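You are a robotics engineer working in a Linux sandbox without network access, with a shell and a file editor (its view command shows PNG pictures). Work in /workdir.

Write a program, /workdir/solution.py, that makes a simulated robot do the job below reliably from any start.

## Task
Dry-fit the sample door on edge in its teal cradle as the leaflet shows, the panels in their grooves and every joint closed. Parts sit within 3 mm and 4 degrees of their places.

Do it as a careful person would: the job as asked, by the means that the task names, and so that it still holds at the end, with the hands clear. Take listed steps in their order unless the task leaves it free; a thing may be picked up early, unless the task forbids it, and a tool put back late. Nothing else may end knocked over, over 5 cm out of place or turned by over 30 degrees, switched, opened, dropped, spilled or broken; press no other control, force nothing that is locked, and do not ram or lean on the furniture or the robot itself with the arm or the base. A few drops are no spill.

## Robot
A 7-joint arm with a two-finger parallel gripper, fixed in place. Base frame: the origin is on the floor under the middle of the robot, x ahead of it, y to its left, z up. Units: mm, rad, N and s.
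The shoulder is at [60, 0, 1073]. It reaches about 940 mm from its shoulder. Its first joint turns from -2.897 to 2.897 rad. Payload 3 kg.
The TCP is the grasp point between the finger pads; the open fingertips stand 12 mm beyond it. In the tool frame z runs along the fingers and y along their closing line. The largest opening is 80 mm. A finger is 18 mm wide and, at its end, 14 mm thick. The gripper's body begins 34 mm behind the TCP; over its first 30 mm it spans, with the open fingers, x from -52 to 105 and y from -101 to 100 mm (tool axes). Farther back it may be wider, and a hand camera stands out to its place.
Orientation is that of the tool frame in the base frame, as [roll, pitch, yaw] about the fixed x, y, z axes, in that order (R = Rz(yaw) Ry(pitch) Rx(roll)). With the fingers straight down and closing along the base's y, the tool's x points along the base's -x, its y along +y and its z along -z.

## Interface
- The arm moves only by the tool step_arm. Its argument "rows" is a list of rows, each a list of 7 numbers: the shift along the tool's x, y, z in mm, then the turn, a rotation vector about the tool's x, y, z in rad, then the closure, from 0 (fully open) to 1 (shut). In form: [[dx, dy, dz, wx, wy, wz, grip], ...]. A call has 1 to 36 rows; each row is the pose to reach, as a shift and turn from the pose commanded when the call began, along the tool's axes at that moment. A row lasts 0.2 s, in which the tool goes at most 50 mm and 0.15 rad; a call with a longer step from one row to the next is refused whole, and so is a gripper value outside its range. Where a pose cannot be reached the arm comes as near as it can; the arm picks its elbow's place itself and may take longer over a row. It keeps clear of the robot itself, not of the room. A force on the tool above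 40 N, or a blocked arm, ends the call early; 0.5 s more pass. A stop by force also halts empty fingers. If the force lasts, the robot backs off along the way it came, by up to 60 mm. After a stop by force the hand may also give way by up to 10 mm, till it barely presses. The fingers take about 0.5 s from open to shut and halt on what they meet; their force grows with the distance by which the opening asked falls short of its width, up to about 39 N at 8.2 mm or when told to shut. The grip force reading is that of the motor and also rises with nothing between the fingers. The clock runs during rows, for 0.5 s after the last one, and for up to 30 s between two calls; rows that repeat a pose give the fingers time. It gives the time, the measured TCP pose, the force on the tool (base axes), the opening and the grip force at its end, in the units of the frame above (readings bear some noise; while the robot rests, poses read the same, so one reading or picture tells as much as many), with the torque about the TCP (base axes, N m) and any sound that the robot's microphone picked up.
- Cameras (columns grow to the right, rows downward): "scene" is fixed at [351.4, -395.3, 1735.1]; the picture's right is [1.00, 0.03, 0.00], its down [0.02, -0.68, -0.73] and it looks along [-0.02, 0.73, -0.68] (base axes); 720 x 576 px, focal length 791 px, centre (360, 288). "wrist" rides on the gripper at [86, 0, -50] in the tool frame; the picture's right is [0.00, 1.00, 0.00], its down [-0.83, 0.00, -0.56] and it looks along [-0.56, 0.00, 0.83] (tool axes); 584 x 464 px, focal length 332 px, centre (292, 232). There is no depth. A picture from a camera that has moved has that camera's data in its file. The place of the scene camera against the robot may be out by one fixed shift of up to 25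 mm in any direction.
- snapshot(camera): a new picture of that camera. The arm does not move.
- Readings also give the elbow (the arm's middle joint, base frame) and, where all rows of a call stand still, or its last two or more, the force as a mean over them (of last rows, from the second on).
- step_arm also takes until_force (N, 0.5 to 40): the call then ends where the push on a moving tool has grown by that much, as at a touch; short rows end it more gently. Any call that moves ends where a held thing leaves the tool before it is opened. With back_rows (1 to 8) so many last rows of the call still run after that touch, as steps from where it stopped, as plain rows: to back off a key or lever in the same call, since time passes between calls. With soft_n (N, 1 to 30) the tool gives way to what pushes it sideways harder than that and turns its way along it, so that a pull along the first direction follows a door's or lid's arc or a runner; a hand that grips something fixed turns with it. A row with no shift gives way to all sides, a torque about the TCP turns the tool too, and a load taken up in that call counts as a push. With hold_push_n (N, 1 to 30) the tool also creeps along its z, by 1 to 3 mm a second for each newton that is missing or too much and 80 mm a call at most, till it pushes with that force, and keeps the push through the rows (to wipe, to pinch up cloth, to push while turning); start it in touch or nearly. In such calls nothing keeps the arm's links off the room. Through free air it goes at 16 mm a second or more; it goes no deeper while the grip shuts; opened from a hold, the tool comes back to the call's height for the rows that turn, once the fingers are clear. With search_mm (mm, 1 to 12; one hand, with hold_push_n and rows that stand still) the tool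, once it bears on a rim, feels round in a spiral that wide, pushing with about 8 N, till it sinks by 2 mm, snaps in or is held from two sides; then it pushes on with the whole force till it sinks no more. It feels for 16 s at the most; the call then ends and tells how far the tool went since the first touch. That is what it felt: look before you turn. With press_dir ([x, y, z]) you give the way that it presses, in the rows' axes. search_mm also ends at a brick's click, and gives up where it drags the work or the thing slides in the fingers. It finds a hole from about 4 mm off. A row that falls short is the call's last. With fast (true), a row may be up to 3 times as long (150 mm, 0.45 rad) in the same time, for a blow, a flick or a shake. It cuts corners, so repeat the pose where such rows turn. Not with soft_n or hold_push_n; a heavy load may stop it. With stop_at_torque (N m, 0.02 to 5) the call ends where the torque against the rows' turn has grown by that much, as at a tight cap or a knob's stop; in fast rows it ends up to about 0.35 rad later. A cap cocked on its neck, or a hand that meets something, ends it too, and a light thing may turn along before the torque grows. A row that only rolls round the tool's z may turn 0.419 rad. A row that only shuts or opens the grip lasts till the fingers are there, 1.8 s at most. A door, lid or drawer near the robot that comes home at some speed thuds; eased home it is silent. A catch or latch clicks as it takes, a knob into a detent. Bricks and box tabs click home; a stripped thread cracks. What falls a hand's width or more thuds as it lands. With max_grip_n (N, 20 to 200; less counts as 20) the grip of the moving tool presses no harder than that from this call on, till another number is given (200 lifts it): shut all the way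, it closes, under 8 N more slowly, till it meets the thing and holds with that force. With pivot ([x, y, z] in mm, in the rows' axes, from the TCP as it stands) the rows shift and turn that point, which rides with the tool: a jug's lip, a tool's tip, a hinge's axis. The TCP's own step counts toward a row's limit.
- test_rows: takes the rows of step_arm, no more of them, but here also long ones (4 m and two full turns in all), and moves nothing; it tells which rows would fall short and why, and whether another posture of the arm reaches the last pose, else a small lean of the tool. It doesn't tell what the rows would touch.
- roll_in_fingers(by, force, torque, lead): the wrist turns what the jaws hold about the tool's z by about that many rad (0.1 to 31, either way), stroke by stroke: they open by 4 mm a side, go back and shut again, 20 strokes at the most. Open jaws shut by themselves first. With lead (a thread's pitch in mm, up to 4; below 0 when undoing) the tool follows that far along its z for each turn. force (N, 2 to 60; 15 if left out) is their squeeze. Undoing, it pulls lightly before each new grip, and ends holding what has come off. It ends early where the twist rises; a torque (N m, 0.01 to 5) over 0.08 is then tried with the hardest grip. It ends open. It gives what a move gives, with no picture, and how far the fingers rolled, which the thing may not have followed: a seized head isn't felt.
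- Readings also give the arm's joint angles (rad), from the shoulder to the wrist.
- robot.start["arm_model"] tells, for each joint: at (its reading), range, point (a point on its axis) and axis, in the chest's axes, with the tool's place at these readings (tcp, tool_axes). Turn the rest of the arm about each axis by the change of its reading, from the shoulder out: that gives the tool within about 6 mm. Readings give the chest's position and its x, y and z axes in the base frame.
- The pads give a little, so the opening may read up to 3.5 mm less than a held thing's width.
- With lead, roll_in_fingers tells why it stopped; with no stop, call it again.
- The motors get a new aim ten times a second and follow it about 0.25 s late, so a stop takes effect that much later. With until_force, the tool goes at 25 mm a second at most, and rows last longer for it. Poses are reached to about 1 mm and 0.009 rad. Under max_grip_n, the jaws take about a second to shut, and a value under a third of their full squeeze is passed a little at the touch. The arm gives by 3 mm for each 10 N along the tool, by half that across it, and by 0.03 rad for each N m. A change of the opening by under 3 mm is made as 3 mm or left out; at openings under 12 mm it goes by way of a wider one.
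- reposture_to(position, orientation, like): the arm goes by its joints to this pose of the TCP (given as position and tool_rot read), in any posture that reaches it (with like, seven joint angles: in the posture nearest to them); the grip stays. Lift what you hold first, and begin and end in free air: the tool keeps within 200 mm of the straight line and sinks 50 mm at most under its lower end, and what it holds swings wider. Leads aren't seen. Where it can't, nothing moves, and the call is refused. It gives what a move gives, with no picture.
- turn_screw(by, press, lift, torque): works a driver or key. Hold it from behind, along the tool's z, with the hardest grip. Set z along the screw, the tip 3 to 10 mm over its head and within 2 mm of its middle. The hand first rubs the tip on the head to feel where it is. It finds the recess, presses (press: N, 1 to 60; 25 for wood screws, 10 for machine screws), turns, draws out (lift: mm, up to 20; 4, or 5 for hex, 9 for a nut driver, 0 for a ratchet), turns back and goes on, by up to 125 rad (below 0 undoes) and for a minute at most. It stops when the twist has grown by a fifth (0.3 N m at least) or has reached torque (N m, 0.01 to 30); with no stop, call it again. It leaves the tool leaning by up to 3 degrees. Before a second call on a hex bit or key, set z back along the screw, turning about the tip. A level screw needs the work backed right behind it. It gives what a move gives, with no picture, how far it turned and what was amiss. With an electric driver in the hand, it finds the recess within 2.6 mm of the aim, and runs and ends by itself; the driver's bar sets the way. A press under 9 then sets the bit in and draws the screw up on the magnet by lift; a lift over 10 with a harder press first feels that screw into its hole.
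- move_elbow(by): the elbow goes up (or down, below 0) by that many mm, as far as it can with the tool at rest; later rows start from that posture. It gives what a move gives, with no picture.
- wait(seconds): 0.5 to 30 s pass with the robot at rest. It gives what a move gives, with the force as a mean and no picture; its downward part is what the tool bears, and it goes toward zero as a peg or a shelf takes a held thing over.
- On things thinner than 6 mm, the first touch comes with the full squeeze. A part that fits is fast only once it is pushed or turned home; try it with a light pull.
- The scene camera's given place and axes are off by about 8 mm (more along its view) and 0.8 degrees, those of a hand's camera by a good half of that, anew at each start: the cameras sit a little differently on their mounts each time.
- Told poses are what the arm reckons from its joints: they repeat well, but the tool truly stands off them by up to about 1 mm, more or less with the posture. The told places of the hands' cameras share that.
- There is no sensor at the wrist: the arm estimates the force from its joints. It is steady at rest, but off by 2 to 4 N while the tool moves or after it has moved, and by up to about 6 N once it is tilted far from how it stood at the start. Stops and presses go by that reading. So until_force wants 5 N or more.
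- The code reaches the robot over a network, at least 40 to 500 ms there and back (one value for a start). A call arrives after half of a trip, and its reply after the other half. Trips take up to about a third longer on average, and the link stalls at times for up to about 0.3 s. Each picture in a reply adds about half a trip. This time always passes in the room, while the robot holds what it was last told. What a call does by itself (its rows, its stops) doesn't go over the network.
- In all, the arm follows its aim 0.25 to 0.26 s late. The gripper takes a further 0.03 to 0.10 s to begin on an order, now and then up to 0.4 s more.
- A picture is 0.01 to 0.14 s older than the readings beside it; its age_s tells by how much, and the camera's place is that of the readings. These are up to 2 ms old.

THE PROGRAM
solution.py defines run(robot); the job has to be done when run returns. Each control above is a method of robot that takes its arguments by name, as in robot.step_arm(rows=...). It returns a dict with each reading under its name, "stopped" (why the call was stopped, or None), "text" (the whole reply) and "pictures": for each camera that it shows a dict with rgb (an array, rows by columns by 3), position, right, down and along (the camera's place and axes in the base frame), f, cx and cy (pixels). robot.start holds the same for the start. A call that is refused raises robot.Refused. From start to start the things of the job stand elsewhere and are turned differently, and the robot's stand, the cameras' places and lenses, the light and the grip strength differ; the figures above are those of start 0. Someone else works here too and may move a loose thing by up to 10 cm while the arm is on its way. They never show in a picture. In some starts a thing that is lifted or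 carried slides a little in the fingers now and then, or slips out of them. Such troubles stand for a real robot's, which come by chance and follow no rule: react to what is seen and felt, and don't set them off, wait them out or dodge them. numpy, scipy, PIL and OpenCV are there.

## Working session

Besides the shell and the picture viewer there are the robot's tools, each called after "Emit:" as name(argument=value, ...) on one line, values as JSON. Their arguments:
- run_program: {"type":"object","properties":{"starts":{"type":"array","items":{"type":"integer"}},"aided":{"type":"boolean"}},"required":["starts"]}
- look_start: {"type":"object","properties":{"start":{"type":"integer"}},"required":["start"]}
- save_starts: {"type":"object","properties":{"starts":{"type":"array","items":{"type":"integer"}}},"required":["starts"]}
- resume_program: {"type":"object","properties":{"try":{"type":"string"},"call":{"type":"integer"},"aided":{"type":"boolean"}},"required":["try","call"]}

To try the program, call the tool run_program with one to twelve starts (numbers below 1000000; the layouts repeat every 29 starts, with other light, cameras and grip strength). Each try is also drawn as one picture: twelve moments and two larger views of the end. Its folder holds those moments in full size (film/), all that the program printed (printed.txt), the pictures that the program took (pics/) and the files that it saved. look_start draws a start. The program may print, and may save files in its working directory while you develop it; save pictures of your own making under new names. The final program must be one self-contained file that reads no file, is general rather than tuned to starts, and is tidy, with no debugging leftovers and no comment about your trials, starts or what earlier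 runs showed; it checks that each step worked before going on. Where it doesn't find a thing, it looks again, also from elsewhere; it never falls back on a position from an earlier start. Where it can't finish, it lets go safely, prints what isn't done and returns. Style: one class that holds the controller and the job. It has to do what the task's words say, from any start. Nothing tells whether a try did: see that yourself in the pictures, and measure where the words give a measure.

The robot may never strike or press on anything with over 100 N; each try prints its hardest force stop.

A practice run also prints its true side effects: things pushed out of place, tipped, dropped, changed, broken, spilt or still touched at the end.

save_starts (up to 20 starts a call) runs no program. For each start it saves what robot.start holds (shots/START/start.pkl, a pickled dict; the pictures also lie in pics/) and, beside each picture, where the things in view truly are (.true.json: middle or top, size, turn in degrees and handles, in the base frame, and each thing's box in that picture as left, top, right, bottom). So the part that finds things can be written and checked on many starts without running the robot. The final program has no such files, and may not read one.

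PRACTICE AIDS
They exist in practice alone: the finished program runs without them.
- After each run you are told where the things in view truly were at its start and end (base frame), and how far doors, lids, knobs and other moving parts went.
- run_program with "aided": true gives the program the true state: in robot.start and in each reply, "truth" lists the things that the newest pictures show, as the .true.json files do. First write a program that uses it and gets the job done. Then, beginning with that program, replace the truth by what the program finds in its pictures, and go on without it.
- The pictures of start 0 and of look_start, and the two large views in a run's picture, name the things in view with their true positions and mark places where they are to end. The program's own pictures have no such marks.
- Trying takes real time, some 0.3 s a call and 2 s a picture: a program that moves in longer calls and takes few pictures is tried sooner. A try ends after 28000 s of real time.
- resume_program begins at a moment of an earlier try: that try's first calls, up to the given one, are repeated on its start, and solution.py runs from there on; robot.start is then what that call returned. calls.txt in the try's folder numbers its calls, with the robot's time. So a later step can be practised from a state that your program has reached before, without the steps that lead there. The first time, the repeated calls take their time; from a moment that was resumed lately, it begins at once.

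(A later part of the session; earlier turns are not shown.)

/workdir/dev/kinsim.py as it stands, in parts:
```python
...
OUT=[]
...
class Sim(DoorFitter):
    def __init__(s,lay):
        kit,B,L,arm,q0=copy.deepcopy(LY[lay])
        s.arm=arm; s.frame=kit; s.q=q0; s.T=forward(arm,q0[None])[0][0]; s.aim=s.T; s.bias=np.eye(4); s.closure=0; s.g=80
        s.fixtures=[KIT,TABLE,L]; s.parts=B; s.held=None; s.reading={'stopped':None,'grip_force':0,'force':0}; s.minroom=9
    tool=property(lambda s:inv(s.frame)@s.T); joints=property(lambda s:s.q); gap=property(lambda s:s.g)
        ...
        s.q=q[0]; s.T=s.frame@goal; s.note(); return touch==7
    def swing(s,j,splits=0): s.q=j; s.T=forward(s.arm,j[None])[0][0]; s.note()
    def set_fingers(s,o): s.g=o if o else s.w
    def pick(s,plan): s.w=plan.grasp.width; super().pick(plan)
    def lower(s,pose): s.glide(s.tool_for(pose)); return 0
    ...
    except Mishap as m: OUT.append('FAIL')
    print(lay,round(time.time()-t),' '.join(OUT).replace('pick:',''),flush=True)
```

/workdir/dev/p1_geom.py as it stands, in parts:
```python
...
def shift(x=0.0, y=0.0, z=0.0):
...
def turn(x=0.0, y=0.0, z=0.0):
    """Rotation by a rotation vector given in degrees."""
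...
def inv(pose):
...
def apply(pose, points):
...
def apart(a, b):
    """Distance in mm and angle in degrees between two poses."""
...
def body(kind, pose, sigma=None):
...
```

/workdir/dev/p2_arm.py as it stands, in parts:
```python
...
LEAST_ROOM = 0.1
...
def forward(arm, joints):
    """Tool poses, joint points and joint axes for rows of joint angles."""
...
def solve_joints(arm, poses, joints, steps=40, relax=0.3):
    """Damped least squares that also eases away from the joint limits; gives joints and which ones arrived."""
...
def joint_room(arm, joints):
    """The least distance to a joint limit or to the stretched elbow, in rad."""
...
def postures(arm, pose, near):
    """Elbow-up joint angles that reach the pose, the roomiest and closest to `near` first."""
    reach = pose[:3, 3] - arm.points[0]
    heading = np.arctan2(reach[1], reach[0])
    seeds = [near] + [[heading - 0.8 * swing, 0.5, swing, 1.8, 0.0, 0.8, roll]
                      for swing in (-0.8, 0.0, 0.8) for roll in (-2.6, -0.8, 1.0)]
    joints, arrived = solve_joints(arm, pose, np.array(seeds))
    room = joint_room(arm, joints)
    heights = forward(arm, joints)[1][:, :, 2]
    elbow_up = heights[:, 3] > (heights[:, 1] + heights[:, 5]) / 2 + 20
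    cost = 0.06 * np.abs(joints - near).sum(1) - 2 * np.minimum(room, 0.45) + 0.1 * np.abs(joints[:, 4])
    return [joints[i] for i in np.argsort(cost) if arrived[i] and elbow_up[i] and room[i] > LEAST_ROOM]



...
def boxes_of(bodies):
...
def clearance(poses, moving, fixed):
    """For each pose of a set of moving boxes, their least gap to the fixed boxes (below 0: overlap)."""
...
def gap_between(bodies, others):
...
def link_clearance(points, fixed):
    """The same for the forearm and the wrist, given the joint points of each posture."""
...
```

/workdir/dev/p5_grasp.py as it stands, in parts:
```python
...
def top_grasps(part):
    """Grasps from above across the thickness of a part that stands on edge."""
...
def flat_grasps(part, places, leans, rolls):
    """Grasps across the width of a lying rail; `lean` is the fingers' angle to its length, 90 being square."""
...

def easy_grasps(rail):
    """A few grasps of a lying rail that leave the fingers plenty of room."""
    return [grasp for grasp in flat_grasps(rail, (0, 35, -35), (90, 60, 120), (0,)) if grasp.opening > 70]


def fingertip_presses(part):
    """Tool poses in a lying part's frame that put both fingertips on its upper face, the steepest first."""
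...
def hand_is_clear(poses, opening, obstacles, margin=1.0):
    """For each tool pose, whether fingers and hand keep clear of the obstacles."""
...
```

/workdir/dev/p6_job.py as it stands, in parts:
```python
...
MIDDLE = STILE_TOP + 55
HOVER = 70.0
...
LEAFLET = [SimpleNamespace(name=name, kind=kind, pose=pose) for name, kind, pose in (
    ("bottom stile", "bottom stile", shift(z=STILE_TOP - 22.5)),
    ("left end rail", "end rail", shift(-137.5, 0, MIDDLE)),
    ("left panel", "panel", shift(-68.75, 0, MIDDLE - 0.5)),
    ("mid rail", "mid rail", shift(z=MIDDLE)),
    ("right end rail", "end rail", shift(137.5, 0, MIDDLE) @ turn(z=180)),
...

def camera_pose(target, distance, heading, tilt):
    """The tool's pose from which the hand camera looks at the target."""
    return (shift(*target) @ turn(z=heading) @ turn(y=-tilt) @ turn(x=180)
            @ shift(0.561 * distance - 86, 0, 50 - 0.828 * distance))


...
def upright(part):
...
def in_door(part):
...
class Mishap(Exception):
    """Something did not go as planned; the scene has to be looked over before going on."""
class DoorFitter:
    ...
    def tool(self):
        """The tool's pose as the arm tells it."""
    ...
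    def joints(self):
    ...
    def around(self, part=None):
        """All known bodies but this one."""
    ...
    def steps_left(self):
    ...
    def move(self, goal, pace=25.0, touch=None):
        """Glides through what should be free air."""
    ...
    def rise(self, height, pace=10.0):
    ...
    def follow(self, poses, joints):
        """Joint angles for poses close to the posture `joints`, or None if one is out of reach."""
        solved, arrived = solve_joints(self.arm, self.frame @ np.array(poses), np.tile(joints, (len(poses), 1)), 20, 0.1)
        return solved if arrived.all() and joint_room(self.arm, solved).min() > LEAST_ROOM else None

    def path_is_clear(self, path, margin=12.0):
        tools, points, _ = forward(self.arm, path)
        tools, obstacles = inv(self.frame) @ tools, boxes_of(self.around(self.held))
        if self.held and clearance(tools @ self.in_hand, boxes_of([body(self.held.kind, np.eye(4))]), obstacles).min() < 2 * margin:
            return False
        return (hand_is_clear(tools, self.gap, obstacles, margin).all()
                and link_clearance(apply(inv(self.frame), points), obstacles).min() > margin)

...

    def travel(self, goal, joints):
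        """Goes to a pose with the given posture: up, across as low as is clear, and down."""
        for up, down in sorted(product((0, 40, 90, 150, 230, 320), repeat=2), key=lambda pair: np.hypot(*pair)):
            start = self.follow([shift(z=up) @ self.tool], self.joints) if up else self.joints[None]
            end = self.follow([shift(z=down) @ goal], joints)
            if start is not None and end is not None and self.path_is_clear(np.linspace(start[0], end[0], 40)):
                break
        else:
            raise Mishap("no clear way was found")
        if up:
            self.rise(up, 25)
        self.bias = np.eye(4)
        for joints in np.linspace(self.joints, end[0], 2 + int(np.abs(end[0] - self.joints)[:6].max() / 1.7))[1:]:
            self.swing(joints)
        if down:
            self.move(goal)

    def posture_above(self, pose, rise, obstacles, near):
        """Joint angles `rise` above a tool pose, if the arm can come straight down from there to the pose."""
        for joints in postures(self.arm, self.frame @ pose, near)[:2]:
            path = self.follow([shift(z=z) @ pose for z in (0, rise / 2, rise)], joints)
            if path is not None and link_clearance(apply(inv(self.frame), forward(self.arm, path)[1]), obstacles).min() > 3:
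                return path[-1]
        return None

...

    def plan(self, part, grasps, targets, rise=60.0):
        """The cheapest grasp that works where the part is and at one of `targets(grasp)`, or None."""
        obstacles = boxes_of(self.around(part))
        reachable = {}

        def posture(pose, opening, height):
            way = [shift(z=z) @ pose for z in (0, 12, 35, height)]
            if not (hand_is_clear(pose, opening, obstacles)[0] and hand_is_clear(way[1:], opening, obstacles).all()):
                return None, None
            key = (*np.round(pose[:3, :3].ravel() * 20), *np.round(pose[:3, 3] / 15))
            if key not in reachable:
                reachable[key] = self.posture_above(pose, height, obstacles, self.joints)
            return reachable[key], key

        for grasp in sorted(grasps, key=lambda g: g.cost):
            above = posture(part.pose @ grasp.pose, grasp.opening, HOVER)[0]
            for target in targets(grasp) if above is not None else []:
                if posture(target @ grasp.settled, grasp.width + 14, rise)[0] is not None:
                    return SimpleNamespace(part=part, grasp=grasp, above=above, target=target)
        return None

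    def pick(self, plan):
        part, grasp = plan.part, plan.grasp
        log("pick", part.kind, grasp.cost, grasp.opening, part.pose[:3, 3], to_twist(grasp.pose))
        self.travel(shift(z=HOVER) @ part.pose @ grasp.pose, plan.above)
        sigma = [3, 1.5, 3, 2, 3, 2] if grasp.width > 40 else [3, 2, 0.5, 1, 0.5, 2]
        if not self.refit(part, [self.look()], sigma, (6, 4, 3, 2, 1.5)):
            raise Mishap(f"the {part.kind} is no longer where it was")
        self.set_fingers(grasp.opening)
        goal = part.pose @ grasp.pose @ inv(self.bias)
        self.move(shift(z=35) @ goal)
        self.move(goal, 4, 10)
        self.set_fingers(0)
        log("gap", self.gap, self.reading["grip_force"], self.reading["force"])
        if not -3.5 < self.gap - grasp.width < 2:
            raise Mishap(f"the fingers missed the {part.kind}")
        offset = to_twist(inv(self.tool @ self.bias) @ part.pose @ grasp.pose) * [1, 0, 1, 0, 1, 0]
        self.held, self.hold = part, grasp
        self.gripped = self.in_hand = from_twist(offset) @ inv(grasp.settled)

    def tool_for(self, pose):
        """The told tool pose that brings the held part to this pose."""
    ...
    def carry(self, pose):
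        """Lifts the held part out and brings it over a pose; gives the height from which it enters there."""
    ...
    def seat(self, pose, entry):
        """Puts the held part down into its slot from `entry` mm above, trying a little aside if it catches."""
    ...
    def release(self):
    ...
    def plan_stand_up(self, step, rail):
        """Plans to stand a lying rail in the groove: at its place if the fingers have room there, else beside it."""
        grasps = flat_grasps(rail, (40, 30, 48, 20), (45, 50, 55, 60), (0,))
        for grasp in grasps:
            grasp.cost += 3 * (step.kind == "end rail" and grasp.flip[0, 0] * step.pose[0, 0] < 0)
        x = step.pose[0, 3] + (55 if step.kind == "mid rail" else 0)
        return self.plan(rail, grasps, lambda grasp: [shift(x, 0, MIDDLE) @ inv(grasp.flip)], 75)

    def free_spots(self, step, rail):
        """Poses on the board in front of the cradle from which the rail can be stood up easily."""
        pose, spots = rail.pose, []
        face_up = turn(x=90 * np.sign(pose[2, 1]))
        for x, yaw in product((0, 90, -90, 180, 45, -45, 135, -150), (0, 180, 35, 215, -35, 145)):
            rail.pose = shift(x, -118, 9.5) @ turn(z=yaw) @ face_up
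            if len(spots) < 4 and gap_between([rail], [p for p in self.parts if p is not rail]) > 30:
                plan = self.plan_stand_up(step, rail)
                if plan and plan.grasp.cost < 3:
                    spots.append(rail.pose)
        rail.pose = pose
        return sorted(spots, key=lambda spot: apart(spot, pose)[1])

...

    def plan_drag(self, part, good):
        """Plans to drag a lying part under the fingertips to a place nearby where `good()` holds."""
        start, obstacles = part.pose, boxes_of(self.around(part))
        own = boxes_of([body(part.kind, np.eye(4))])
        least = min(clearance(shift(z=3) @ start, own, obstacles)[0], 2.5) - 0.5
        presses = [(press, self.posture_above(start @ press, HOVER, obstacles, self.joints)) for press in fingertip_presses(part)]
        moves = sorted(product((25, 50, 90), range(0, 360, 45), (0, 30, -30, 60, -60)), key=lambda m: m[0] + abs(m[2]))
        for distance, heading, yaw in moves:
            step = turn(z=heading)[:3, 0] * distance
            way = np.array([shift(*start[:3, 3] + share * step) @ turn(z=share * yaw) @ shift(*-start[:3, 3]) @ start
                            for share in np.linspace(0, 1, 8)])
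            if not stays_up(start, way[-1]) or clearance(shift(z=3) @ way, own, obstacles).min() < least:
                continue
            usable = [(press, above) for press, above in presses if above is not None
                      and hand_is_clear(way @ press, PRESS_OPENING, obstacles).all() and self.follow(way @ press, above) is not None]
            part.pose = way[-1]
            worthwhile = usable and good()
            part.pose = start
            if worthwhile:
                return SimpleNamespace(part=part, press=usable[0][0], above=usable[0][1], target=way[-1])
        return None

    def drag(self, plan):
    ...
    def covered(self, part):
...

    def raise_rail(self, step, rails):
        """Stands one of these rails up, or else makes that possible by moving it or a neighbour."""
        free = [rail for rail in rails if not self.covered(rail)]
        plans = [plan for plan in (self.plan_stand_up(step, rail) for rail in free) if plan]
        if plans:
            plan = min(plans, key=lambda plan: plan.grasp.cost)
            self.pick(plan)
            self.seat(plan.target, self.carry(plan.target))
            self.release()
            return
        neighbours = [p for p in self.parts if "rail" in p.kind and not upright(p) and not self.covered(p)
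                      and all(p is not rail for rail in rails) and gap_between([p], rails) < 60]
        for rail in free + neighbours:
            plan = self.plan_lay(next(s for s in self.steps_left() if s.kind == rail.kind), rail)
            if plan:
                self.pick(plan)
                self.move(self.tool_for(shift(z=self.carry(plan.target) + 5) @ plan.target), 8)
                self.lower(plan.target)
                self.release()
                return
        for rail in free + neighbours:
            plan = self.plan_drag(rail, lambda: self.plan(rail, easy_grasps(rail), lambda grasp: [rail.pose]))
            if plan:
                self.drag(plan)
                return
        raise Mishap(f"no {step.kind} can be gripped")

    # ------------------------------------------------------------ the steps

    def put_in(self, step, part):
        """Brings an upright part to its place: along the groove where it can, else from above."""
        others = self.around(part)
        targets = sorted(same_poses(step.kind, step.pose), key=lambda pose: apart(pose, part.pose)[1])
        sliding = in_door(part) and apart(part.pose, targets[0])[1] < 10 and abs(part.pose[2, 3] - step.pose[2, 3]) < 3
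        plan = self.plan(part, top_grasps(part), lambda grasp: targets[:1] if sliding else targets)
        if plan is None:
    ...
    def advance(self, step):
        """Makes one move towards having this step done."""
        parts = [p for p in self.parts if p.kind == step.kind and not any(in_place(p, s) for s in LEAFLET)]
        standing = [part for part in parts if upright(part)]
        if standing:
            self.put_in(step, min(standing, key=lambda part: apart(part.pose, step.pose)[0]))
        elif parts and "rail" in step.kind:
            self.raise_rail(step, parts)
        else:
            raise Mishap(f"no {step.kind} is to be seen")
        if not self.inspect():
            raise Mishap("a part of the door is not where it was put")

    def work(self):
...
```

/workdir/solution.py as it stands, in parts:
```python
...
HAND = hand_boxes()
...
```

```bash
cd /workdir/dev; python - <<'P'
s=open('p2_arm.py').read()
s=s.replace("""    seeds = [near] + [[heading - 0.8 * swing, 0.5, swing, 1.8, 0.0, 0.8, roll]
                      for swing in (-0.8, 0.0, 0.8) for roll in (-2.6, -0.8, 1.0)]
""","""    seeds = [near] + [[heading - 0.8 * swing, 0.5, swing, 1.8, twist, 0.8 - abs(twist) / 4, roll]
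                      for swing, twist, roll in product((-1.0, 0.0, 1.0), (0.0, 2.2, -2.2), (-2.6, -0.8, 1.0))]
""")
s=s.replace("""    elbow_up = heights[:, 3] > (heights[:, 1] + heights[:, 5]) / 2 + 20
""","""    elbow_up = (heights[:, 3] > (heights[:, 1] + heights[:, 5]) / 2 + 20) & (np.abs(joints[:, 2]) < 1.6)
""")
s=s.replace("- 2 * np.minimum(room, 0.45)","- 3 * np.minimum(room, 0.5)")
open('p2_arm.py','w').write(s)

s=open('p5_grasp.py').read()
s=s.replace('''def easy_grasps(rail):''','''def moving_grasps(part):
    """All grasps by which a stile or a lying rail can be moved elsewhere."""
    if "stile" in part.kind:
        return top_grasps(part)
    return flat_grasps(part, (0, 15, -15, 30, -30, 40, -40, 48, -48), (90, 75, 105, 60, 120, 50), (0, -6, 6, -12, 12))


def easy_grasps(rail):''')
open('p5_grasp.py','w').write(s)

s=open('p6_job.py').read()
s=s.replace("np.tile(joints, (len(poses), 1)), 20, 0.1)","np.tile(joints, (len(poses), 1)), 24, 0.15)")
s=s.replace("postures(self.arm, self.frame @ pose, near)[:2]:","postures(self.arm, self.frame @ pose, near)[:4]:")
s=s.replace("""    def plan(self, part, grasps, targets, rise=60.0):
        \"\"\"The cheapest grasp that works where the part is and at one of `targets(grasp)`, or None.\"\"\"
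        obstacles = boxes_of(self.around(part))
""","""    def plan(self, part, grasps, targets=None, extra=()):
        \"\"\"The cheapest grasp that works where the part is and at one of `targets(grasp)`, or None.\"\"\"
        obstacles = boxes_of(self.around(part) + list(extra))
""")
a=s.index("        def posture(pose, opening, height):"); b=s.index("    def pick(self, plan):")
s=s[:a]+'''        def posture(pose, opening):
            way = [shift(z=z) @ pose for z in (12, 35, HOVER)]
            if not (hand_is_clear(pose, opening, obstacles)[0] and hand_is_clear(way, opening, obstacles).all()):
                return None
            key = (*np.round(pose[:3, :3].ravel() * 20), *np.round(pose[:3, 3] / 10))
            if key not in reachable:
                reachable[key] = self.posture_above(pose, HOVER, obstacles, self.joints)
            return reachable[key]

        for grasp in sorted(grasps, key=lambda g: g.cost):
            above = posture(part.pose @ grasp.pose, grasp.opening)
            for target in [] if above is None else targets(grasp) if targets else [None]:
                if target is None or posture(target @ grasp.settled, grasp.width + 14) is not None:
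                    return SimpleNamespace(part=part, grasp=grasp, above=above, target=target)
        return None

'''+s[b:]
s=s.replace("(40, 30, 48, 20), (45, 50, 55, 60), (0,))","(40, 30, 48, 20), (45, 50, 40, 55), (0,))")
s=s.replace("[shift(x, 0, MIDDLE) @ inv(grasp.flip)], 75)","[shift(x, 0, MIDDLE) @ inv(grasp.flip)])")
a=s.index("    def free_spots("); b=s.index("    def plan_drag(")
s=s[:a]+'''    def free_spots(self, part):
        """Free poses on the board from which the part can be taken easily when its turn comes."""
        start, spots = part.pose, []
        step = [s for s in self.steps_left() if s.kind == part.kind][-1]
        if "stile" in part.kind:
            places = [shift(x, y, 22.5) @ turn(z=180 * (start[0, 0] < 0)) for x, y in ((220, 95), (200, -135), (0, -135))]
        else:
            places = [shift(x, -118, 9.5) @ turn(z=yaw) @ turn(x=90 * np.sign(start[2, 1]))
                      for x, yaw in product((0, 90, -90, 180, 45, -45, 135, -150), (0, 180, 35, 215, -35, 145))]
        for part.pose in places:
            if len(spots) < 4 and gap_between([part], [p for p in self.parts if p is not part]) > 25:
                plan = self.plan(part, top_grasps(part), extra=FINISHED) if "stile" in part.kind else self.plan_stand_up(step, part)
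                if plan and plan.grasp.cost < 3:
                    spots.append(part.pose)
        part.pose = start
        return spots

    def move_aside(self, part):
        """Moves a stile or a lying rail to a free spot; tells whether a way was found."""
        spots = self.free_spots(part)
        plan = spots and self.plan(part, moving_grasps(part), lambda grasp: spots)
        if plan:
            self.pick(plan)
            self.move(self.tool_for(shift(z=self.carry(plan.target) + 5) @ plan.target), 8)
            self.lower(plan.target)
            self.release()
        return bool(plan)

    def shut_in(self, part):
        """Whether the door would be in the hand's way later on."""
        if in_door(part) or part.kind == "panel" or gap_between([part], FINISHED) > 130:
            return False
        return not self.plan(part, moving_grasps(part), extra=FINISHED)

'''+s[b:]
a=s.index("    def raise_rail("); b=s.index("    # ------------------------------------------------------------ the steps")
s=s[:a]+'''    def raise_rail(self, step, rails):
        """Stands one of these rails up, or else makes that possible by moving it or a neighbour."""
        free = [rail for rail in rails if not self.covered(rail)]
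        plans = [plan for plan in (self.plan_stand_up(step, rail) for rail in free) if plan]
        if plans:
            plan = min(plans, key=lambda plan: plan.grasp.cost)
            self.pick(plan)
            self.seat(plan.target, self.carry(plan.target))
            self.release()
            return
        neighbours = [p for p in self.parts if "rail" in p.kind and not upright(p) and not self.covered(p)
                      and all(p is not rail for rail in rails) and gap_between([p], rails) < 60]
        if any(self.move_aside(rail) for rail in free + neighbours):
            return
        for rail in free + neighbours:
            plan = self.plan_drag(rail, lambda: self.plan(rail, easy_grasps(rail)))
            if plan:
                self.drag(plan)
                return
        raise Mishap(f"no {step.kind} can be gripped")

'''+s[b:]
s=s.replace('''        """Makes one move towards having this step done."""
''','''        """Makes one move towards having this step done."""
        if step in LEAFLET[1:3] and any(self.shut_in(part) and self.move_aside(part) for part in self.parts):
            return
''')
s=s.replace("step in LEAFLET[1:3]",'step.name.startswith("left")')
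s=s.replace('''

def camera_pose(''','''
FINISHED = [body(step.kind, step.pose) for step in LEAFLET[:-1]]


def camera_pose(''')
open('p6_job.py','w').write(s)
P
(timeout 560 python kinsim.py $(seq 0 2 28) > k1.txt 2>&1 &  timeout 560 python kinsim.py $(seq 1 2 27) > k2.txt 2>&1; wait); sort -n k1.txt k2.txt | cut -c1-200
```

```text
0 5 bot0.0 end0.8 pan0.0 mid0.0 mid0.0 end2.7 pan0.0 top2.0 []
1 10 bot0.0 top0.0 end3.3 pan0.0 mid0.8 mid0.0 end2.3 end0.8 pan0.0 top0.0 []
2 7 bot0.0 end0.5 pan0.0 mid2.3 mid0.8 mid0.0 end1.8 pan0.0 top2.0 []
3 8 bot0.0 end3.8 end0.0 pan0.0 mid2.2 mid0.0 end1.5 end2.3 MISHAP:no clear way was found FAIL
4 4 bot0.0 end0.8 pan0.0 mid0.0 mid0.0 end3.7 MISHAP:no clear way was found FAIL
5 9 bot0.0 end1.8 pan0.0 mid3.3 mid0.8 mid0.0 end2.3 end0.8 pan0.0 top2.0 []
6 27 bot0.0 top0.0 end4.0 end0.0 pan0.0 mid0.8 mid0.0 MISHAP:no end rail can be gripped MISHAP:no end rail can be gripped MISHAP:no end rail can be gripped FAIL
7 50 bot0.0 end0.8 pan0.0 mid3.3 SHORT SHORT SHORT SHORT SHORT mid0.0 MISHAP:no end rail can be gripped MISHAP:no end rail can be gripped MISHAP:no end rail can be gripped FAIL
8 18 bot0.0 top2.0 end0.5 end3.8 end0.0 pan0.0 mid0.8 mid0.0 end1.5 end0.8 pan0.0 top0.0 []
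9 29 bot0.0 end0.8 pan0.0 mid0.0 mid0.0 MISHAP:no end rail can be gripped MISHAP:no end rail can be gripped MISHAP:no end rail can be gripped FAIL
10 6 bot0.0 end3.5 end0.0 pan0.0 mid1.5 mid0.8 mid0.0 end4.7 pan0.0 top2.0 []
11 8 bot0.0 end0.8 top0.0 pan0.0 mid1.3 mid0.0 end2.8 MISHAP:no clear way was found FAIL
12 19 bot0.0 end3.0 end0.0 pan0.0 mid1.5 mid0.8 mid0.0 end3.7 pan0.0 top2.0 []
13 11 bot0.0 end0.8 pan0.0 mid3.8 mid0.0 end3.7 end1.3 pan0.0 top2.0 []
14 6 bot0.0 end0.8 pan0.0 mid0.8 mid0.0 end4.8 end0.0 pan0.0 top3.0 []
15 25 bot0.0 end3.2 pan0.0 MISHAP:no mid rail can be gripped MISHAP:no mid rail can be gripped MISHAP:no mid rail can be gripped FAIL
16 11 bot0.0 top0.0 end2.3 pan0.0 mid3.2 mid0.8 mid0.0 end2.8 pan0.0 top0.0 []
17 8 bot0.0 top0.0 end3.0 end0.0 pan0.0 mid0.0 mid0.0 end7.7 end0.0 pan0.0 top0.0 []
18 6 bot0.0 end0.8 pan0.0 mid1.3 mid0.0 end2.3 MISHAP:no clear way was found FAIL
19 17 bot0.0 end0.0 pan0.0 mid0.8 mid0.0 end5.3 end0.8 pan0.0 top3.0 []
20 14 bot3.5 top0.0 end6.2 end0.0 pan0.0 drag:mid[25.  0.  0.]0 mid0.8 mid0.0 end3.8 end0.0 pan0.0 top0.0 []
21 10 bot0.0 end2.8 pan0.0 mid0.8 mid0.0 end0.8 pan0.0 top2.0 []
22 5 bot0.0 end2.8 pan0.0 mid0.8 mid0.0 end0.8 pan0.0 top2.0 []
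23 4 bot0.0 end4.3 end0.0 pan0.0 mid1.0 MISHAP:no clear way was found FAIL
24 24 bot0.0 top0.0 end1.8 end3.8 end0.0 pan0.0 mid0.0 mid0.8 mid0.0 end4.3 end0.8 pan0.0 top0.0 []
25 10 bot0.0 end6.2 end0.0 pan0.0 mid0.8 SHORT SHORT SHORT SHORT SHORT mid0.0 end2.5 end2.3 pan0.0 top2.0 []
26 19 bot0.0 end1.8 end4.3 end0.0 pan0.0 mid0.0 mid0.0 end2.3 pan0.0 MISHAP:the top stile can't be gripped MISHAP:the top stile can't be gripped MISHAP:the top stile can't be gripped FAIL
27 10 bot0.0 top1.0 end2.8 pan0.0 mid0.8 SHORT SHORT SHORT SHORT SHORT mid0.0 end3.2 end0.8 pan0.0 top0.0 []
28 8 bot0.0 top0.0 end0.5 pan0.0 mid0.8 SHORT SHORT SHORT SHORT SHORT mid0.0 end0.5 end0.8 pan0.0 top0.0 []
```

```bash
cd /workdir/dev; cat > t17.py <<'P'
from kinsim import *
class S2(Sim):
    def travel(s,goal,joints):
        try: super().travel(goal,joints)
        except Mishap:
            print('from',s.q,s.tool[:3,3],'to',joints,goal[:3,3])
            for h in (0,40,90,150,230,320):
                a=s.follow([shift(z=h)@s.tool],s.q); b=s.follow([shift(z=h)@goal],joints)
                print(h,a,b)
                if a is not None and b is not None:
                    tools,points,_=forward(s.arm,np.linspace(a[0],b[0],40)); tools=inv(s.frame)@tools; obs=boxes_of(s.around(s.held))
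                    print('   held',clearance(tools@s.in_hand,boxes_of([body(s.held.kind,np.eye(4))]),obs).min().round(),'hand',clearance(tools,HAND,obs).min().round(),'link',link_clearance(apply(inv(s.frame),points),obs).min().round(),'minz',tools[:,2,3].min().round())
            raise
    def glide(s,goal,*a,**k):
        q=s.q; n=len(OUT); r=super().glide(goal,*a,**k)
        if len(OUT)>n and OUT[-2]!='SHORT': print('short',q,s.q,goal[:3,3])
        return r
for lay in map(int,sys.argv[1:]):
    print('==',lay)
    try: S2(lay).work()
    except Mishap: pass
P
python t17.py 3 4 18 25 28
```

```text
== 3
from [-2.18  0.76  1.04  2.63 -2.6   0.55 -1.22] [  -0. -158.   51.] to [-2.55  1.01  1.38  2.3  -2.37  0.35  1.34] [137.5  -6.5 234. ]
0 [[-2.18  0.76  1.04  2.63 -2.61  0.55 -1.22]] [[-2.55  1.    1.37  2.29 -2.38  0.34  1.36]]
   held 9.0 hand 38.0 link 63.0 minz 51.0
40 [[-2.26  0.61  1.17  2.66 -2.51  0.44 -1.2 ]] [[-2.59  0.88  1.43  2.29 -2.24  0.27  1.33]]
   held 14.0 hand 66.0 link 81.0 minz 91.0
90 [[-2.46  0.41  1.41  2.68 -2.39  0.27 -1.19]] [[-2.66  0.71  1.51  2.29 -2.03  0.16  1.26]]
   held 13.0 hand 98.0 link 113.0 minz 141.0
150 None None
230 None None
320 None [[-2.73  1.07  2.07  2.16 -1.33  0.78  0.55]]
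== 4
from [ 1.86  1.26 -0.08  0.79 -0.39  1.51 -0.79] [-286.52 -130.3    53.5 ] to [-0.44  1.06  1.5   2.44 -2.37  0.98  1.71] [137.5  -9.  224. ]
0 [[ 1.86  1.26 -0.07  0.79 -0.4   1.51 -0.79]] [[-0.44  1.05  1.5   2.44 -2.37  0.98  1.72]]
   held -64.0 hand -80.0 link -70.0 minz -56.0
40 [[ 1.86  1.17 -0.07  0.85 -0.4   1.53 -0.8 ]] [[-0.49  1.    1.59  2.44 -2.26  0.95  1.67]]
   held -46.0 hand -85.0 link -70.0 minz -18.0
90 [[ 1.87  1.09 -0.07  0.87 -0.41  1.59 -0.82]] [[-0.56  0.95  1.72  2.43 -2.11  0.92  1.6 ]]
   held -34.0 hand -87.0 link -70.0 minz 29.0
150 [[ 1.87  1.02 -0.07  0.83 -0.41  1.68 -0.86]] [[-0.63  0.9   1.85  2.39 -1.94  0.9   1.49]]
   held -36.0 hand -73.0 link -70.0 minz 82.0
230 [[ 1.88  1.05 -0.1   0.59 -0.41  1.88 -0.96]] [[-0.68  0.9   2.01  2.31 -1.74  0.95  1.33]]
   held -28.0 hand -29.0 link -4.0 minz 138.0
320 None [[-0.7   0.87  2.15  2.17 -1.54  1.02  1.16]]
== 18
from [ 0.21  1.16  0.54  1.06 -0.66  1.3  -3.44] [-199.76   86.96   51.  ] to [ 0.81  0.45 -0.28  2.5   1.09 -0.02 -0.52] [  -0. -103.   56.]
0 [[ 0.21  1.16  0.54  1.06 -0.66  1.3  -3.44]] [[ 0.81  0.45 -0.28  2.5   1.08 -0.02 -0.52]]
   held -15.0 hand -50.0 link -25.0 minz 11.0
40 [[ 0.19  1.09  0.56  1.09 -0.65  1.35 -3.44]] [[ 1.08  0.34 -0.59  2.58  0.84  0.07 -0.29]]
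   held -19.0 hand -46.0 link -17.0 minz 34.0
90 [[ 0.18  1.02  0.59  1.09 -0.63  1.42 -3.45]] [[ 1.48  0.21 -1.06  2.64  0.45  0.17  0.02]]
   held -35.0 hand -17.0 link -14.0 minz 81.0
150 [[ 0.18  0.96  0.62  1.06 -0.61  1.52 -3.47]] [[ 2.21  0.28 -1.81  2.64  0.48  0.37 -0.  ]]
   held -16.0 hand 9.0 link 31.0 minz 112.0
230 [[ 0.21  0.92  0.64  0.91 -0.6   1.68 -3.51]] [[ 2.36  0.58 -2.02  2.55  0.69  0.71 -0.17]]
   held -18.0 hand 20.0 link 29.0 minz 114.0
320 None [[ 2.35  0.75 -2.16  2.42  0.68  1.01 -0.2 ]]
== 25
short [ 2.51 -0.32 -1.48  2.13  2.02 -0.44 -2.12] [ 2.86 -0.15 -2.54  2.28  2.86 -0.02 -3.43] [ 55.   -6.5 198. ]
== 28
short [ 2.67 -0.25 -1.55  2.13  1.99 -0.46 -1.97] [ 2.86 -0.61 -1.96  2.48  0.85 -0.58 -1.  ] [ 55.   -6.5 198. ]
```

```bash
cd /workdir/dev; python - <<'P'
s=open('p6_job.py').read()
a=s.index("    def path_is_clear("); b=s.index("    def swing(")
s=s[:a]+'''    def has_room(self, tools, margin):
        """For each tool pose, whether the hand keeps this margin and what it holds twice that."""
        obstacles = boxes_of(self.around(self.held))
        room = hand_is_clear(tools, self.gap, obstacles, margin)
        if self.held:
            room &= clearance(tools @ self.in_hand, boxes_of([body(self.held.kind, np.eye(4))]), obstacles) > 2 * margin
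        return room

    def headroom(self, pose):
        """How far the tool has to be above this pose to swing freely."""
        heights = np.arange(0, 241, 20.0)
        return heights[self.has_room(np.array([shift(z=z) @ pose for z in heights]), 15).argmax()]

    def find_way(self, start, end):
        """Postures that lead clear from one to another: straight, or drawn towards a point high over the board."""
        shoulder = apply(inv(self.frame), self.arm.points[0])
        hub = apply(self.frame, shoulder + [*-450 * shoulder[:2] / np.linalg.norm(shoulder[:2]), 150])
        detours = product((0.2, 0.4, 0.7, 1.0), ([0.5], [0.3, 0.7], [0.1, 0.9], [0.0, 0.5], [0.5, 1.0], [0.0, 0.5, 1.0]))
        for pull, shares in [(0.0, [])] + list(detours):
            stops = [start + (end - start) * share for share in shares]
            if stops:
                poses = forward(self.arm, np.array(stops))[0]
                poses[:, :3, 3] += pull * (hub - poses[:, :3, 3])
                stops = solve_joints(self.arm, poses, np.array(stops), 20, 0.15)[0]
                stops = list(np.clip(stops, self.arm.low + LEAST_ROOM, self.arm.high - LEAST_ROOM))
            way = [start] + stops + [end]
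            tools, points, _ = forward(self.arm, np.concatenate([np.linspace(a, b, 30) for a, b in zip(way, way[1:])]))
            if self.has_room(inv(self.frame) @ tools, 12).all() and link_clearance(
                    apply(inv(self.frame), points), boxes_of(self.around(self.held))).min() > 12:
                return way[1:]
        raise Mishap("no clear way was found")

'''+s[b:]
a=s.index("    def travel("); b=s.index("    def posture_above(")
s=s[:a]+'''    def travel(self, goal, joints):
        """Goes to a pose with the given posture: straight up out of tight places, across, and straight down."""
        up, down = self.headroom(self.tool), self.headroom(goal)
        if up:
            self.rise(up, 25)
        end = solve_joints(self.arm, self.frame @ shift(z=down) @ goal, joints[None], 24, 0.15 * bool(down))[0][0]
        self.bias = np.eye(4)
        for stop in self.find_way(self.joints, end):
            for between in np.linspace(self.joints, stop, 2 + int(np.abs(stop - self.joints)[:6].max() / 1.7))[1:]:
                self.swing(between)
        if apart(inv(self.frame) @ self.aim, goal)[0] > 0.5:
            self.move(goal)

'''+s[b:]
open('p6_job.py','w').write(s)
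s=open('kinsim.py').read()
s=s.replace("def swing(s,j,splits=0): s.q=j;","def swing(s,j,splits=0): s.n+=1; s.q=j;").replace("s.minroom=9","s.n=0").replace("round(time.time()-t),","round(time.time()-t),f.n,")
open('kinsim.py','w').write(s)
P
(timeout 560 python kinsim.py $(seq 0 2 28) > k1.txt 2>&1 &  timeout 560 python kinsim.py $(seq 1 2 27) > k2.txt 2>&1; wait); sort -n k1.txt k2.txt | cut -c1-160; python t9.py 6 7 9 15 26 20 >/dev/null
```

```text
0 5 39 bot0.0 end0.8 pan0.0 mid0.0 mid0.0 end2.7 pan0.0 top2.0 []
1 9 30 bot0.0 top0.0 end3.3 pan0.0 mid0.8 mid0.0 end2.3 MISHAP:no clear way was found FAIL
2 6 48 bot0.0 end0.5 pan0.0 mid2.3 mid0.8 mid0.0 end1.8 pan0.0 top2.0 []
3 7 28 bot0.0 end3.8 end0.0 pan0.0 mid2.2 mid0.0 end1.5 MISHAP:no clear way was found FAIL
4 5 40 bot0.0 end0.8 pan0.0 mid0.0 mid0.0 end3.7 pan0.0 top2.0 []
5 4 16 bot0.0 end1.8 pan0.0 mid3.3 MISHAP:no clear way was found FAIL
6 23 29 bot0.0 top0.0 end4.0 end0.0 pan0.0 mid0.8 mid0.0 MISHAP:no end rail can be gripped MISHAP:no end rail can be gripped MISHAP:no end rail can be gripped F
7 40 25 bot0.0 end0.8 pan0.0 mid3.3 mid0.0 MISHAP:no end rail can be gripped MISHAP:no end rail can be gripped MISHAP:no end rail can be gripped FAIL
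8 8 10 bot0.0 top2.0 end0.5 MISHAP:no clear way was found FAIL
9 23 23 bot0.0 end0.8 pan0.0 mid0.0 mid0.0 MISHAP:no end rail can be gripped MISHAP:no end rail can be gripped MISHAP:no end rail can be gripped FAIL
10 5 45 bot0.0 end3.5 end0.0 pan0.0 mid1.5 mid0.8 mid0.0 end4.7 pan0.0 top2.0 []
11 8 51 bot0.0 end0.8 top0.0 pan0.0 mid1.3 mid0.0 end2.8 pan0.0 top0.0 []
12 16 46 bot0.0 end3.0 end0.0 pan0.0 mid1.5 mid0.8 mid0.0 end3.7 pan0.0 top2.0 []
13 9 46 bot0.0 end0.8 pan0.0 mid3.8 mid0.0 end3.7 end1.3 pan0.0 top2.0 []
14 4 41 bot0.0 end0.8 pan0.0 mid0.8 mid0.0 end4.8 end0.0 pan0.0 top3.0 []
15 22 14 bot0.0 end3.2 pan0.0 MISHAP:no mid rail can be gripped MISHAP:no mid rail can be gripped MISHAP:no mid rail can be gripped FAIL
16 10 57 bot0.0 top0.0 end2.3 pan0.0 mid3.2 mid0.8 mid0.0 end2.8 pan0.0 top0.0 []
17 8 51 bot0.0 top0.0 end3.0 end0.0 pan0.0 mid0.0 mid0.0 end7.7 end0.0 pan0.0 top0.0 []
18 5 28 bot0.0 end0.8 pan0.0 mid1.3 mid0.0 end2.3 MISHAP:no clear way was found FAIL
19 16 43 bot0.0 end0.0 pan0.0 mid0.8 mid0.0 end5.3 end0.8 pan0.0 top3.0 []
20 11 54 bot3.5 top0.0 end6.2 end0.0 pan0.0 drag:mid[25.  0.  0.]0 mid0.8 mid0.0 end3.8 end0.0 pan0.0 top0.0 []
21 9 41 bot0.0 end2.8 pan0.0 mid0.8 mid0.0 end0.8 pan0.0 top2.0 []
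22 4 37 bot0.0 end2.8 pan0.0 mid0.8 mid0.0 end0.8 pan0.0 top2.0 []
23 7 44 bot0.0 end4.3 end0.0 pan0.0 mid1.0 mid0.0 end2.3 pan0.0 top2.0 []
24 21 61 bot0.0 top0.0 end1.8 end3.8 end0.0 pan0.0 mid0.0 mid0.8 mid0.0 end4.3 end0.8 pan0.0 top0.0 []
25 10 47 bot0.0 end6.2 end0.0 pan0.0 mid0.8 mid0.0 end2.5 end2.3 pan0.0 top2.0 []
26 18 48 bot0.0 end1.8 end4.3 end0.0 pan0.0 mid0.0 mid0.0 end2.3 pan0.0 MISHAP:the top stile can't be gripped MISHAP:the top stile can't be gripped MISHAP:the t
27 10 50 bot0.0 top1.0 end2.8 pan0.0 mid0.8 mid0.0 end3.2 end0.8 pan0.0 top0.0 []
28 8 54 bot0.0 top0.0 end0.5 pan0.0 mid0.8 mid0.0 end0.5 end0.8 pan0.0 top0.0 []
```

View /workdir/v/m.png

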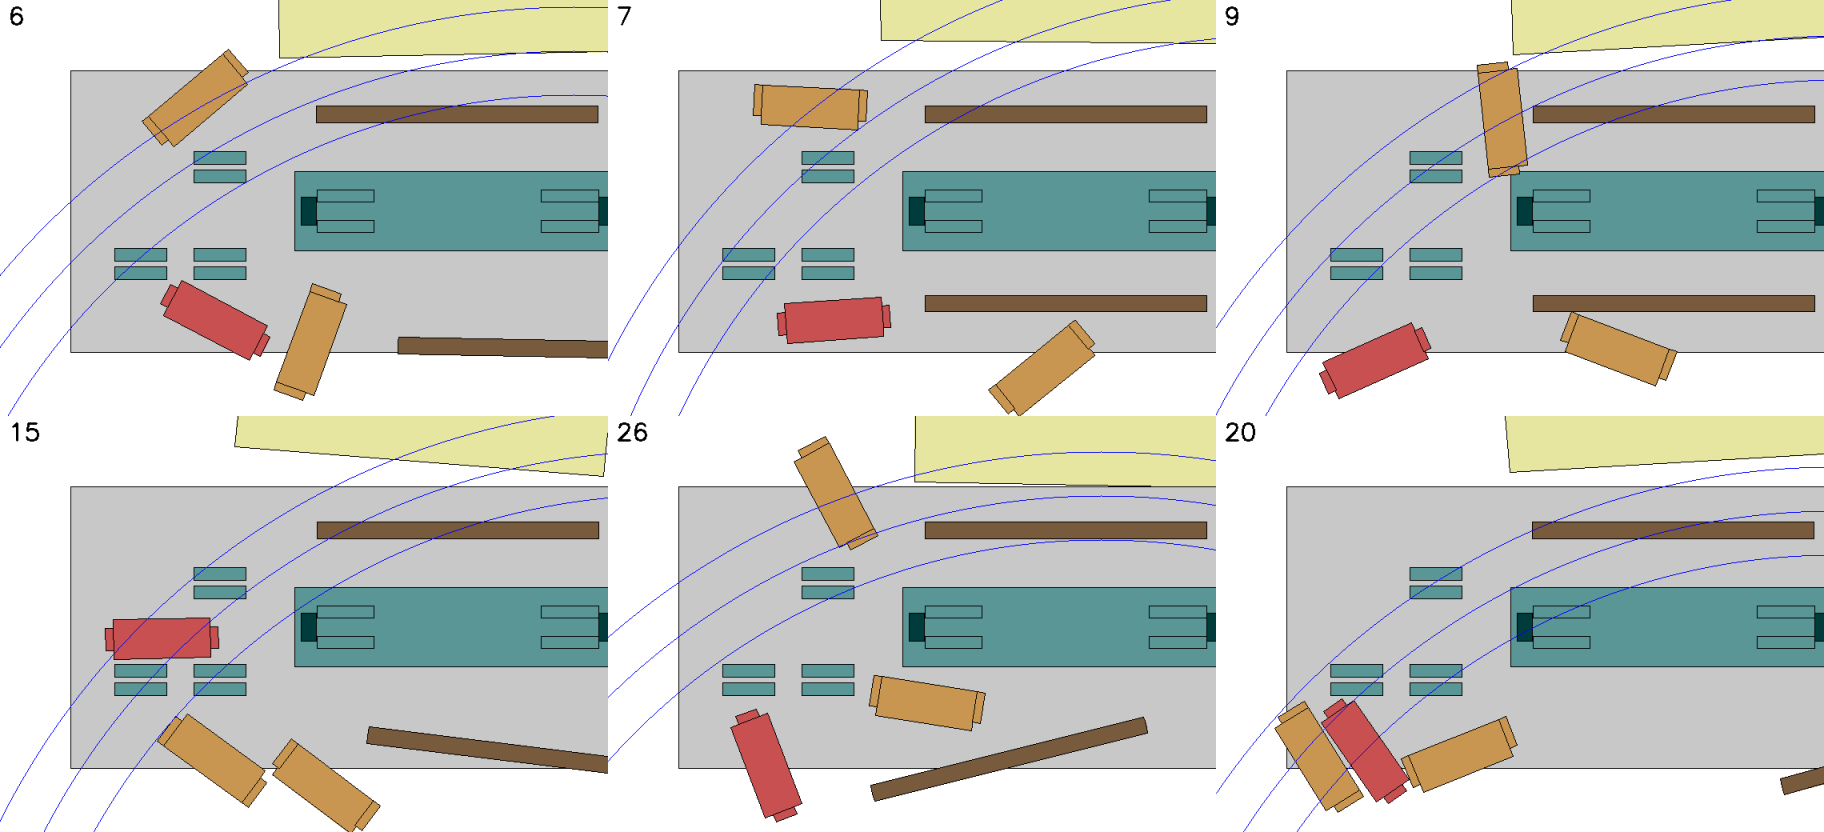

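```bash
cd /workdir/dev; cat > t17.py <<'P'
from kinsim import *
class S2(Sim):
    def find_way(s,a,b):
        try: return super().find_way(a,b)
        except Mishap:
            print('from',a,'to',b)
            tools,points,_=forward(s.arm,np.linspace(a,b,8)); tools=inv(s.frame)@tools; obs=boxes_of(s.around(s.held))
            print(tools[:,:3,3].round().tolist())
            print('   held',clearance(tools@s.in_hand,boxes_of([body(s.held.kind,np.eye(4))]),obs).round(),'hand',clearance(tools,HAND,obs).round(),'link',link_clearance(apply(inv(s.frame),points),obs).round())
            raise
    def plan_drag(s,part,good):
        obs=boxes_of(s.around(part))
        for p in fingertip_presses(part):
            T=part.pose@p; P=postures(s.arm,s.frame@T,s.q)
            print(T[:3,2].round(2),T[:3,0].round(1),hand_is_clear(T,56,obs),len(P),[joint_room(s.arm,q).round(2) for q in P[:2]],s.posture_above(T,HOVER,obs,s.q) is not None)
        raise KeyboardInterrupt
for lay in map(int,sys.argv[1:]):
    print('==',lay)
    try: S2(lay).work()
    except (Mishap,KeyboardInterrupt): pass
P
python t17.py 1 5 18 6 7 15 9
```

```text
== 1
from [ 1.29  1.15  0.08  0.97  0.2   0.89 -1.13] to [ 1.44  0.56 -0.25  2.16  0.1   0.2   0.36]
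[[-317.0, 4.0, 71.0], [-297.0, -3.0, 66.0], [-271.0, -11.0, 63.0], [-240.0, -22.0, 62.0], [-205.0, -35.0, 64.0], [-167.0, -53.0, 67.0], [-128.0, -75.0, 71.0], [-90.0, -103.0, 76.0]]
   held [44. 38. 19. 20. 10. -9. 16. 32.] hand [ 24.  12.   6.  -6. -45.  -7.  23.  54.] link [ 61.  46.  25.   2. -14.  -6.  20.  52.]
== 5
from [ 0.77  1.11  0.06  1.06  0.18  0.78 -0.88] to [ 0.29  0.32  0.12  2.41  0.11  0.66 -2.82]
[[-407.0, -5.0, 71.0], [-351.0, 3.0, 72.0], [-293.0, 2.0, 73.0], [-233.0, -9.0, 74.0], [-173.0, -30.0, 75.0], [-113.0, -61.0, 76.0], [-55.0, -100.0, 76.0], [0.0, -148.0, 76.0]]
   held [ 44.  29.  26.  -9. -30. -30.   2.  45.] hand [ 78.  53.  20.  -4. -22. -31. -25.  20.] link [ 91.  76.  46. -10. -58. -34.   6.  50.]
== 18
from [ 0.19  1.09  0.57  1.09 -0.65  1.35 -3.44] to [ 0.94  0.39 -0.43  2.54  0.97  0.03 -0.4 ]
[[-200.0, 87.0, 91.0], [-248.0, 27.0, 64.0], [-264.0, -20.0, 43.0], [-254.0, -50.0, 31.0], [-221.0, -63.0, 30.0], [-166.0, -68.0, 38.0], [-91.0, -77.0, 55.0], [-0.0, -103.0, 76.0]]
   held [30. 22. 13. -0. -8.  8.  9. 45.] hand [ 44.  28. -14.   5. -21. -46.  -7.  55.] link [ 42.  38.  35.  15.  -8. -12.  17.  50.]
== 6
[-0. -0. -1.] [ 0.6 -0.8  0. ] [ True] 0 [] False
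[ 0.  0. -1.] [-0.6  0.8  0. ] [ True] 0 [] False
[-0.22  0.26 -0.94] [ 0.6 -0.7 -0.3] [ True] 0 [] False
[ 0.22 -0.26 -0.94] [-0.6  0.7 -0.3] [ True] 0 [] False
[ 0.22 -0.26 -0.94] [ 0.6 -0.7  0.3] [ True] 0 [] False
[-0.22  0.26 -0.94] [-0.6  0.7  0.3] [ True] 0 [] False
[-0.37  0.44 -0.82] [ 0.5 -0.6 -0.6] [False] 22 [np.float64(0.42), np.float64(0.43)] False
[ 0.37 -0.44 -0.82] [-0.5  0.6 -0.6] [ True] 0 [] False
[ 0.37 -0.44 -0.82] [ 0.5 -0.6  0.6] [ True] 0 [] False
[-0.37  0.44 -0.82] [-0.5  0.6  0.6] [False] 13 [np.float64(0.39), np.float64(0.39)] False
[-0.48  0.57 -0.67] [ 0.4 -0.5 -0.7] [False] 22 [np.float64(0.39), np.float64(0.37)] False
[ 0.48 -0.57 -0.67] [-0.4  0.5 -0.7] [ True] 0 [] False
[ 0.48 -0.57 -0.67] [ 0.4 -0.5  0.7] [ True] 0 [] False
[-0.48  0.57 -0.67] [-0.4  0.5  0.7] [False] 22 [np.float64(0.35), np.float64(0.34)] False
== 7
[-0.  0. -1.] [-0.1 -1.   0. ] [ True] 0 [] False
[ 0.  0. -1.] [0.1 1.  0. ] [ True] 0 [] False
[ 0.02  0.34 -0.94] [-0.  -0.9 -0.3] [ True] 0 [] False
[-0.02 -0.34 -0.94] [ 0.   0.9 -0.3] [ True] 0 [] False
[-0.02 -0.34 -0.94] [-0.  -0.9  0.3] [ True] 0 [] False
[ 0.02  0.34 -0.94] [0.  0.9 0.3] [ True] 0 [] False
[ 0.03  0.57 -0.82] [-0.  -0.8 -0.6] [ True] 15 [np.float64(0.37), np.float64(0.37)] False
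[-0.03 -0.57 -0.82] [ 0.   0.8 -0.6] [ True] 0 [] False
[-0.03 -0.57 -0.82] [-0.  -0.8  0.6] [ True] 0 [] False
[ 0.03  0.57 -0.82] [0.  0.8 0.6] [ True] 18 [np.float64(0.37), np.float64(0.37)] False
[ 0.04  0.74 -0.67] [-0.  -0.7 -0.7] [False] 15 [np.float64(0.41), np.float64(0.39)] False
[-0.04 -0.74 -0.67] [ 0.   0.7 -0.7] [False] 0 [] False
[-0.04 -0.74 -0.67] [-0.  -0.7  0.7] [False] 0 [] False
[ 0.04  0.74 -0.67] [0.  0.7 0.7] [ True] 18 [np.float64(0.41), np.float64(0.41)] False
== 15
[ 0.  0. -1.] [-0.  1.  0.] [ True] 0 [] False
[-0. -0. -1.] [ 0. -1.  0.] [ True] 0 [] False
[ 0.01 -0.34 -0.94] [-0.   0.9 -0.3] [ True] 0 [] False
[-0.01  0.34 -0.94] [ 0.  -0.9 -0.3] [ True] 16 [np.float64(0.45), np.float64(0.44)] True
[-0.01  0.34 -0.94] [-0.   0.9  0.3] [ True] 17 [np.float64(0.45), np.float64(0.44)] True
[ 0.01 -0.34 -0.94] [ 0.  -0.9  0.3] [ True] 0 [] False
[ 0.01 -0.57 -0.82] [-0.   0.8 -0.6] [ True] 0 [] False
[-0.01  0.57 -0.82] [ 0.  -0.8 -0.6] [False] 14 [np.float64(0.52), np.float64(0.52)] True
[-0.01  0.57 -0.82] [-0.   0.8  0.6] [ True] 17 [np.float64(0.52), np.float64(0.52)] True
[ 0.01 -0.57 -0.82] [ 0.  -0.8  0.6] [ True] 0 [] False
[ 0.01 -0.74 -0.67] [-0.   0.7 -0.7] [False] 0 [] False
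[-0.01  0.74 -0.67] [ 0.  -0.7 -0.7] [False] 15 [np.float64(0.47), np.float64(0.46)] True
[-0.01  0.74 -0.67] [-0.   0.7  0.7] [ True] 17 [np.float64(0.53), np.float64(0.53)] True
[ 0.01 -0.74 -0.67] [ 0.  -0.7  0.7] [ True] 0 [] False
== 9
[ 0.   -0.03 -1.  ] [1.  0.1 0. ] [False] 0 [] False
[ 0.   -0.03 -1.  ] [-1.  -0.1  0. ] [False] 0 [] False
[-0.34 -0.07 -0.94] [ 0.9  0.1 -0.3] [False] 21 [np.float64(0.36), np.float64(0.36)] False
[ 0.34  0.   -0.94] [-0.9 -0.1 -0.3] [False] 0 [] False
[ 0.34  0.   -0.94] [0.9 0.1 0.3] [False] 0 [] False
[-0.34 -0.07 -0.94] [-0.9 -0.1  0.3] [False] 13 [np.float64(0.34), np.float64(0.34)] False
[-0.57 -0.09 -0.82] [ 0.8  0.1 -0.6] [False] 20 [np.float64(0.47), np.float64(0.47)] False
[ 0.57  0.03 -0.82] [-0.8 -0.1 -0.6] [ True] 0 [] False
[ 0.57  0.03 -0.82] [0.8 0.1 0.6] [ True] 0 [] False
[-0.57 -0.09 -0.82] [-0.8 -0.1  0.6] [False] 14 [np.float64(0.47), np.float64(0.47)] False
[-0.74 -0.1  -0.67] [ 0.7  0.  -0.7] [False] 19 [np.float64(0.45), np.float64(0.46)] False
[ 0.74  0.05 -0.67] [-0.7 -0.1 -0.7] [False] 0 [] False
[ 0.74  0.05 -0.67] [0.7 0.1 0.7] [ True] 0 [] False
[-0.74 -0.1  -0.67] [-0.7 -0.   0.7] [False] 14 [np.float64(0.46), np.float64(0.46)] False
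```

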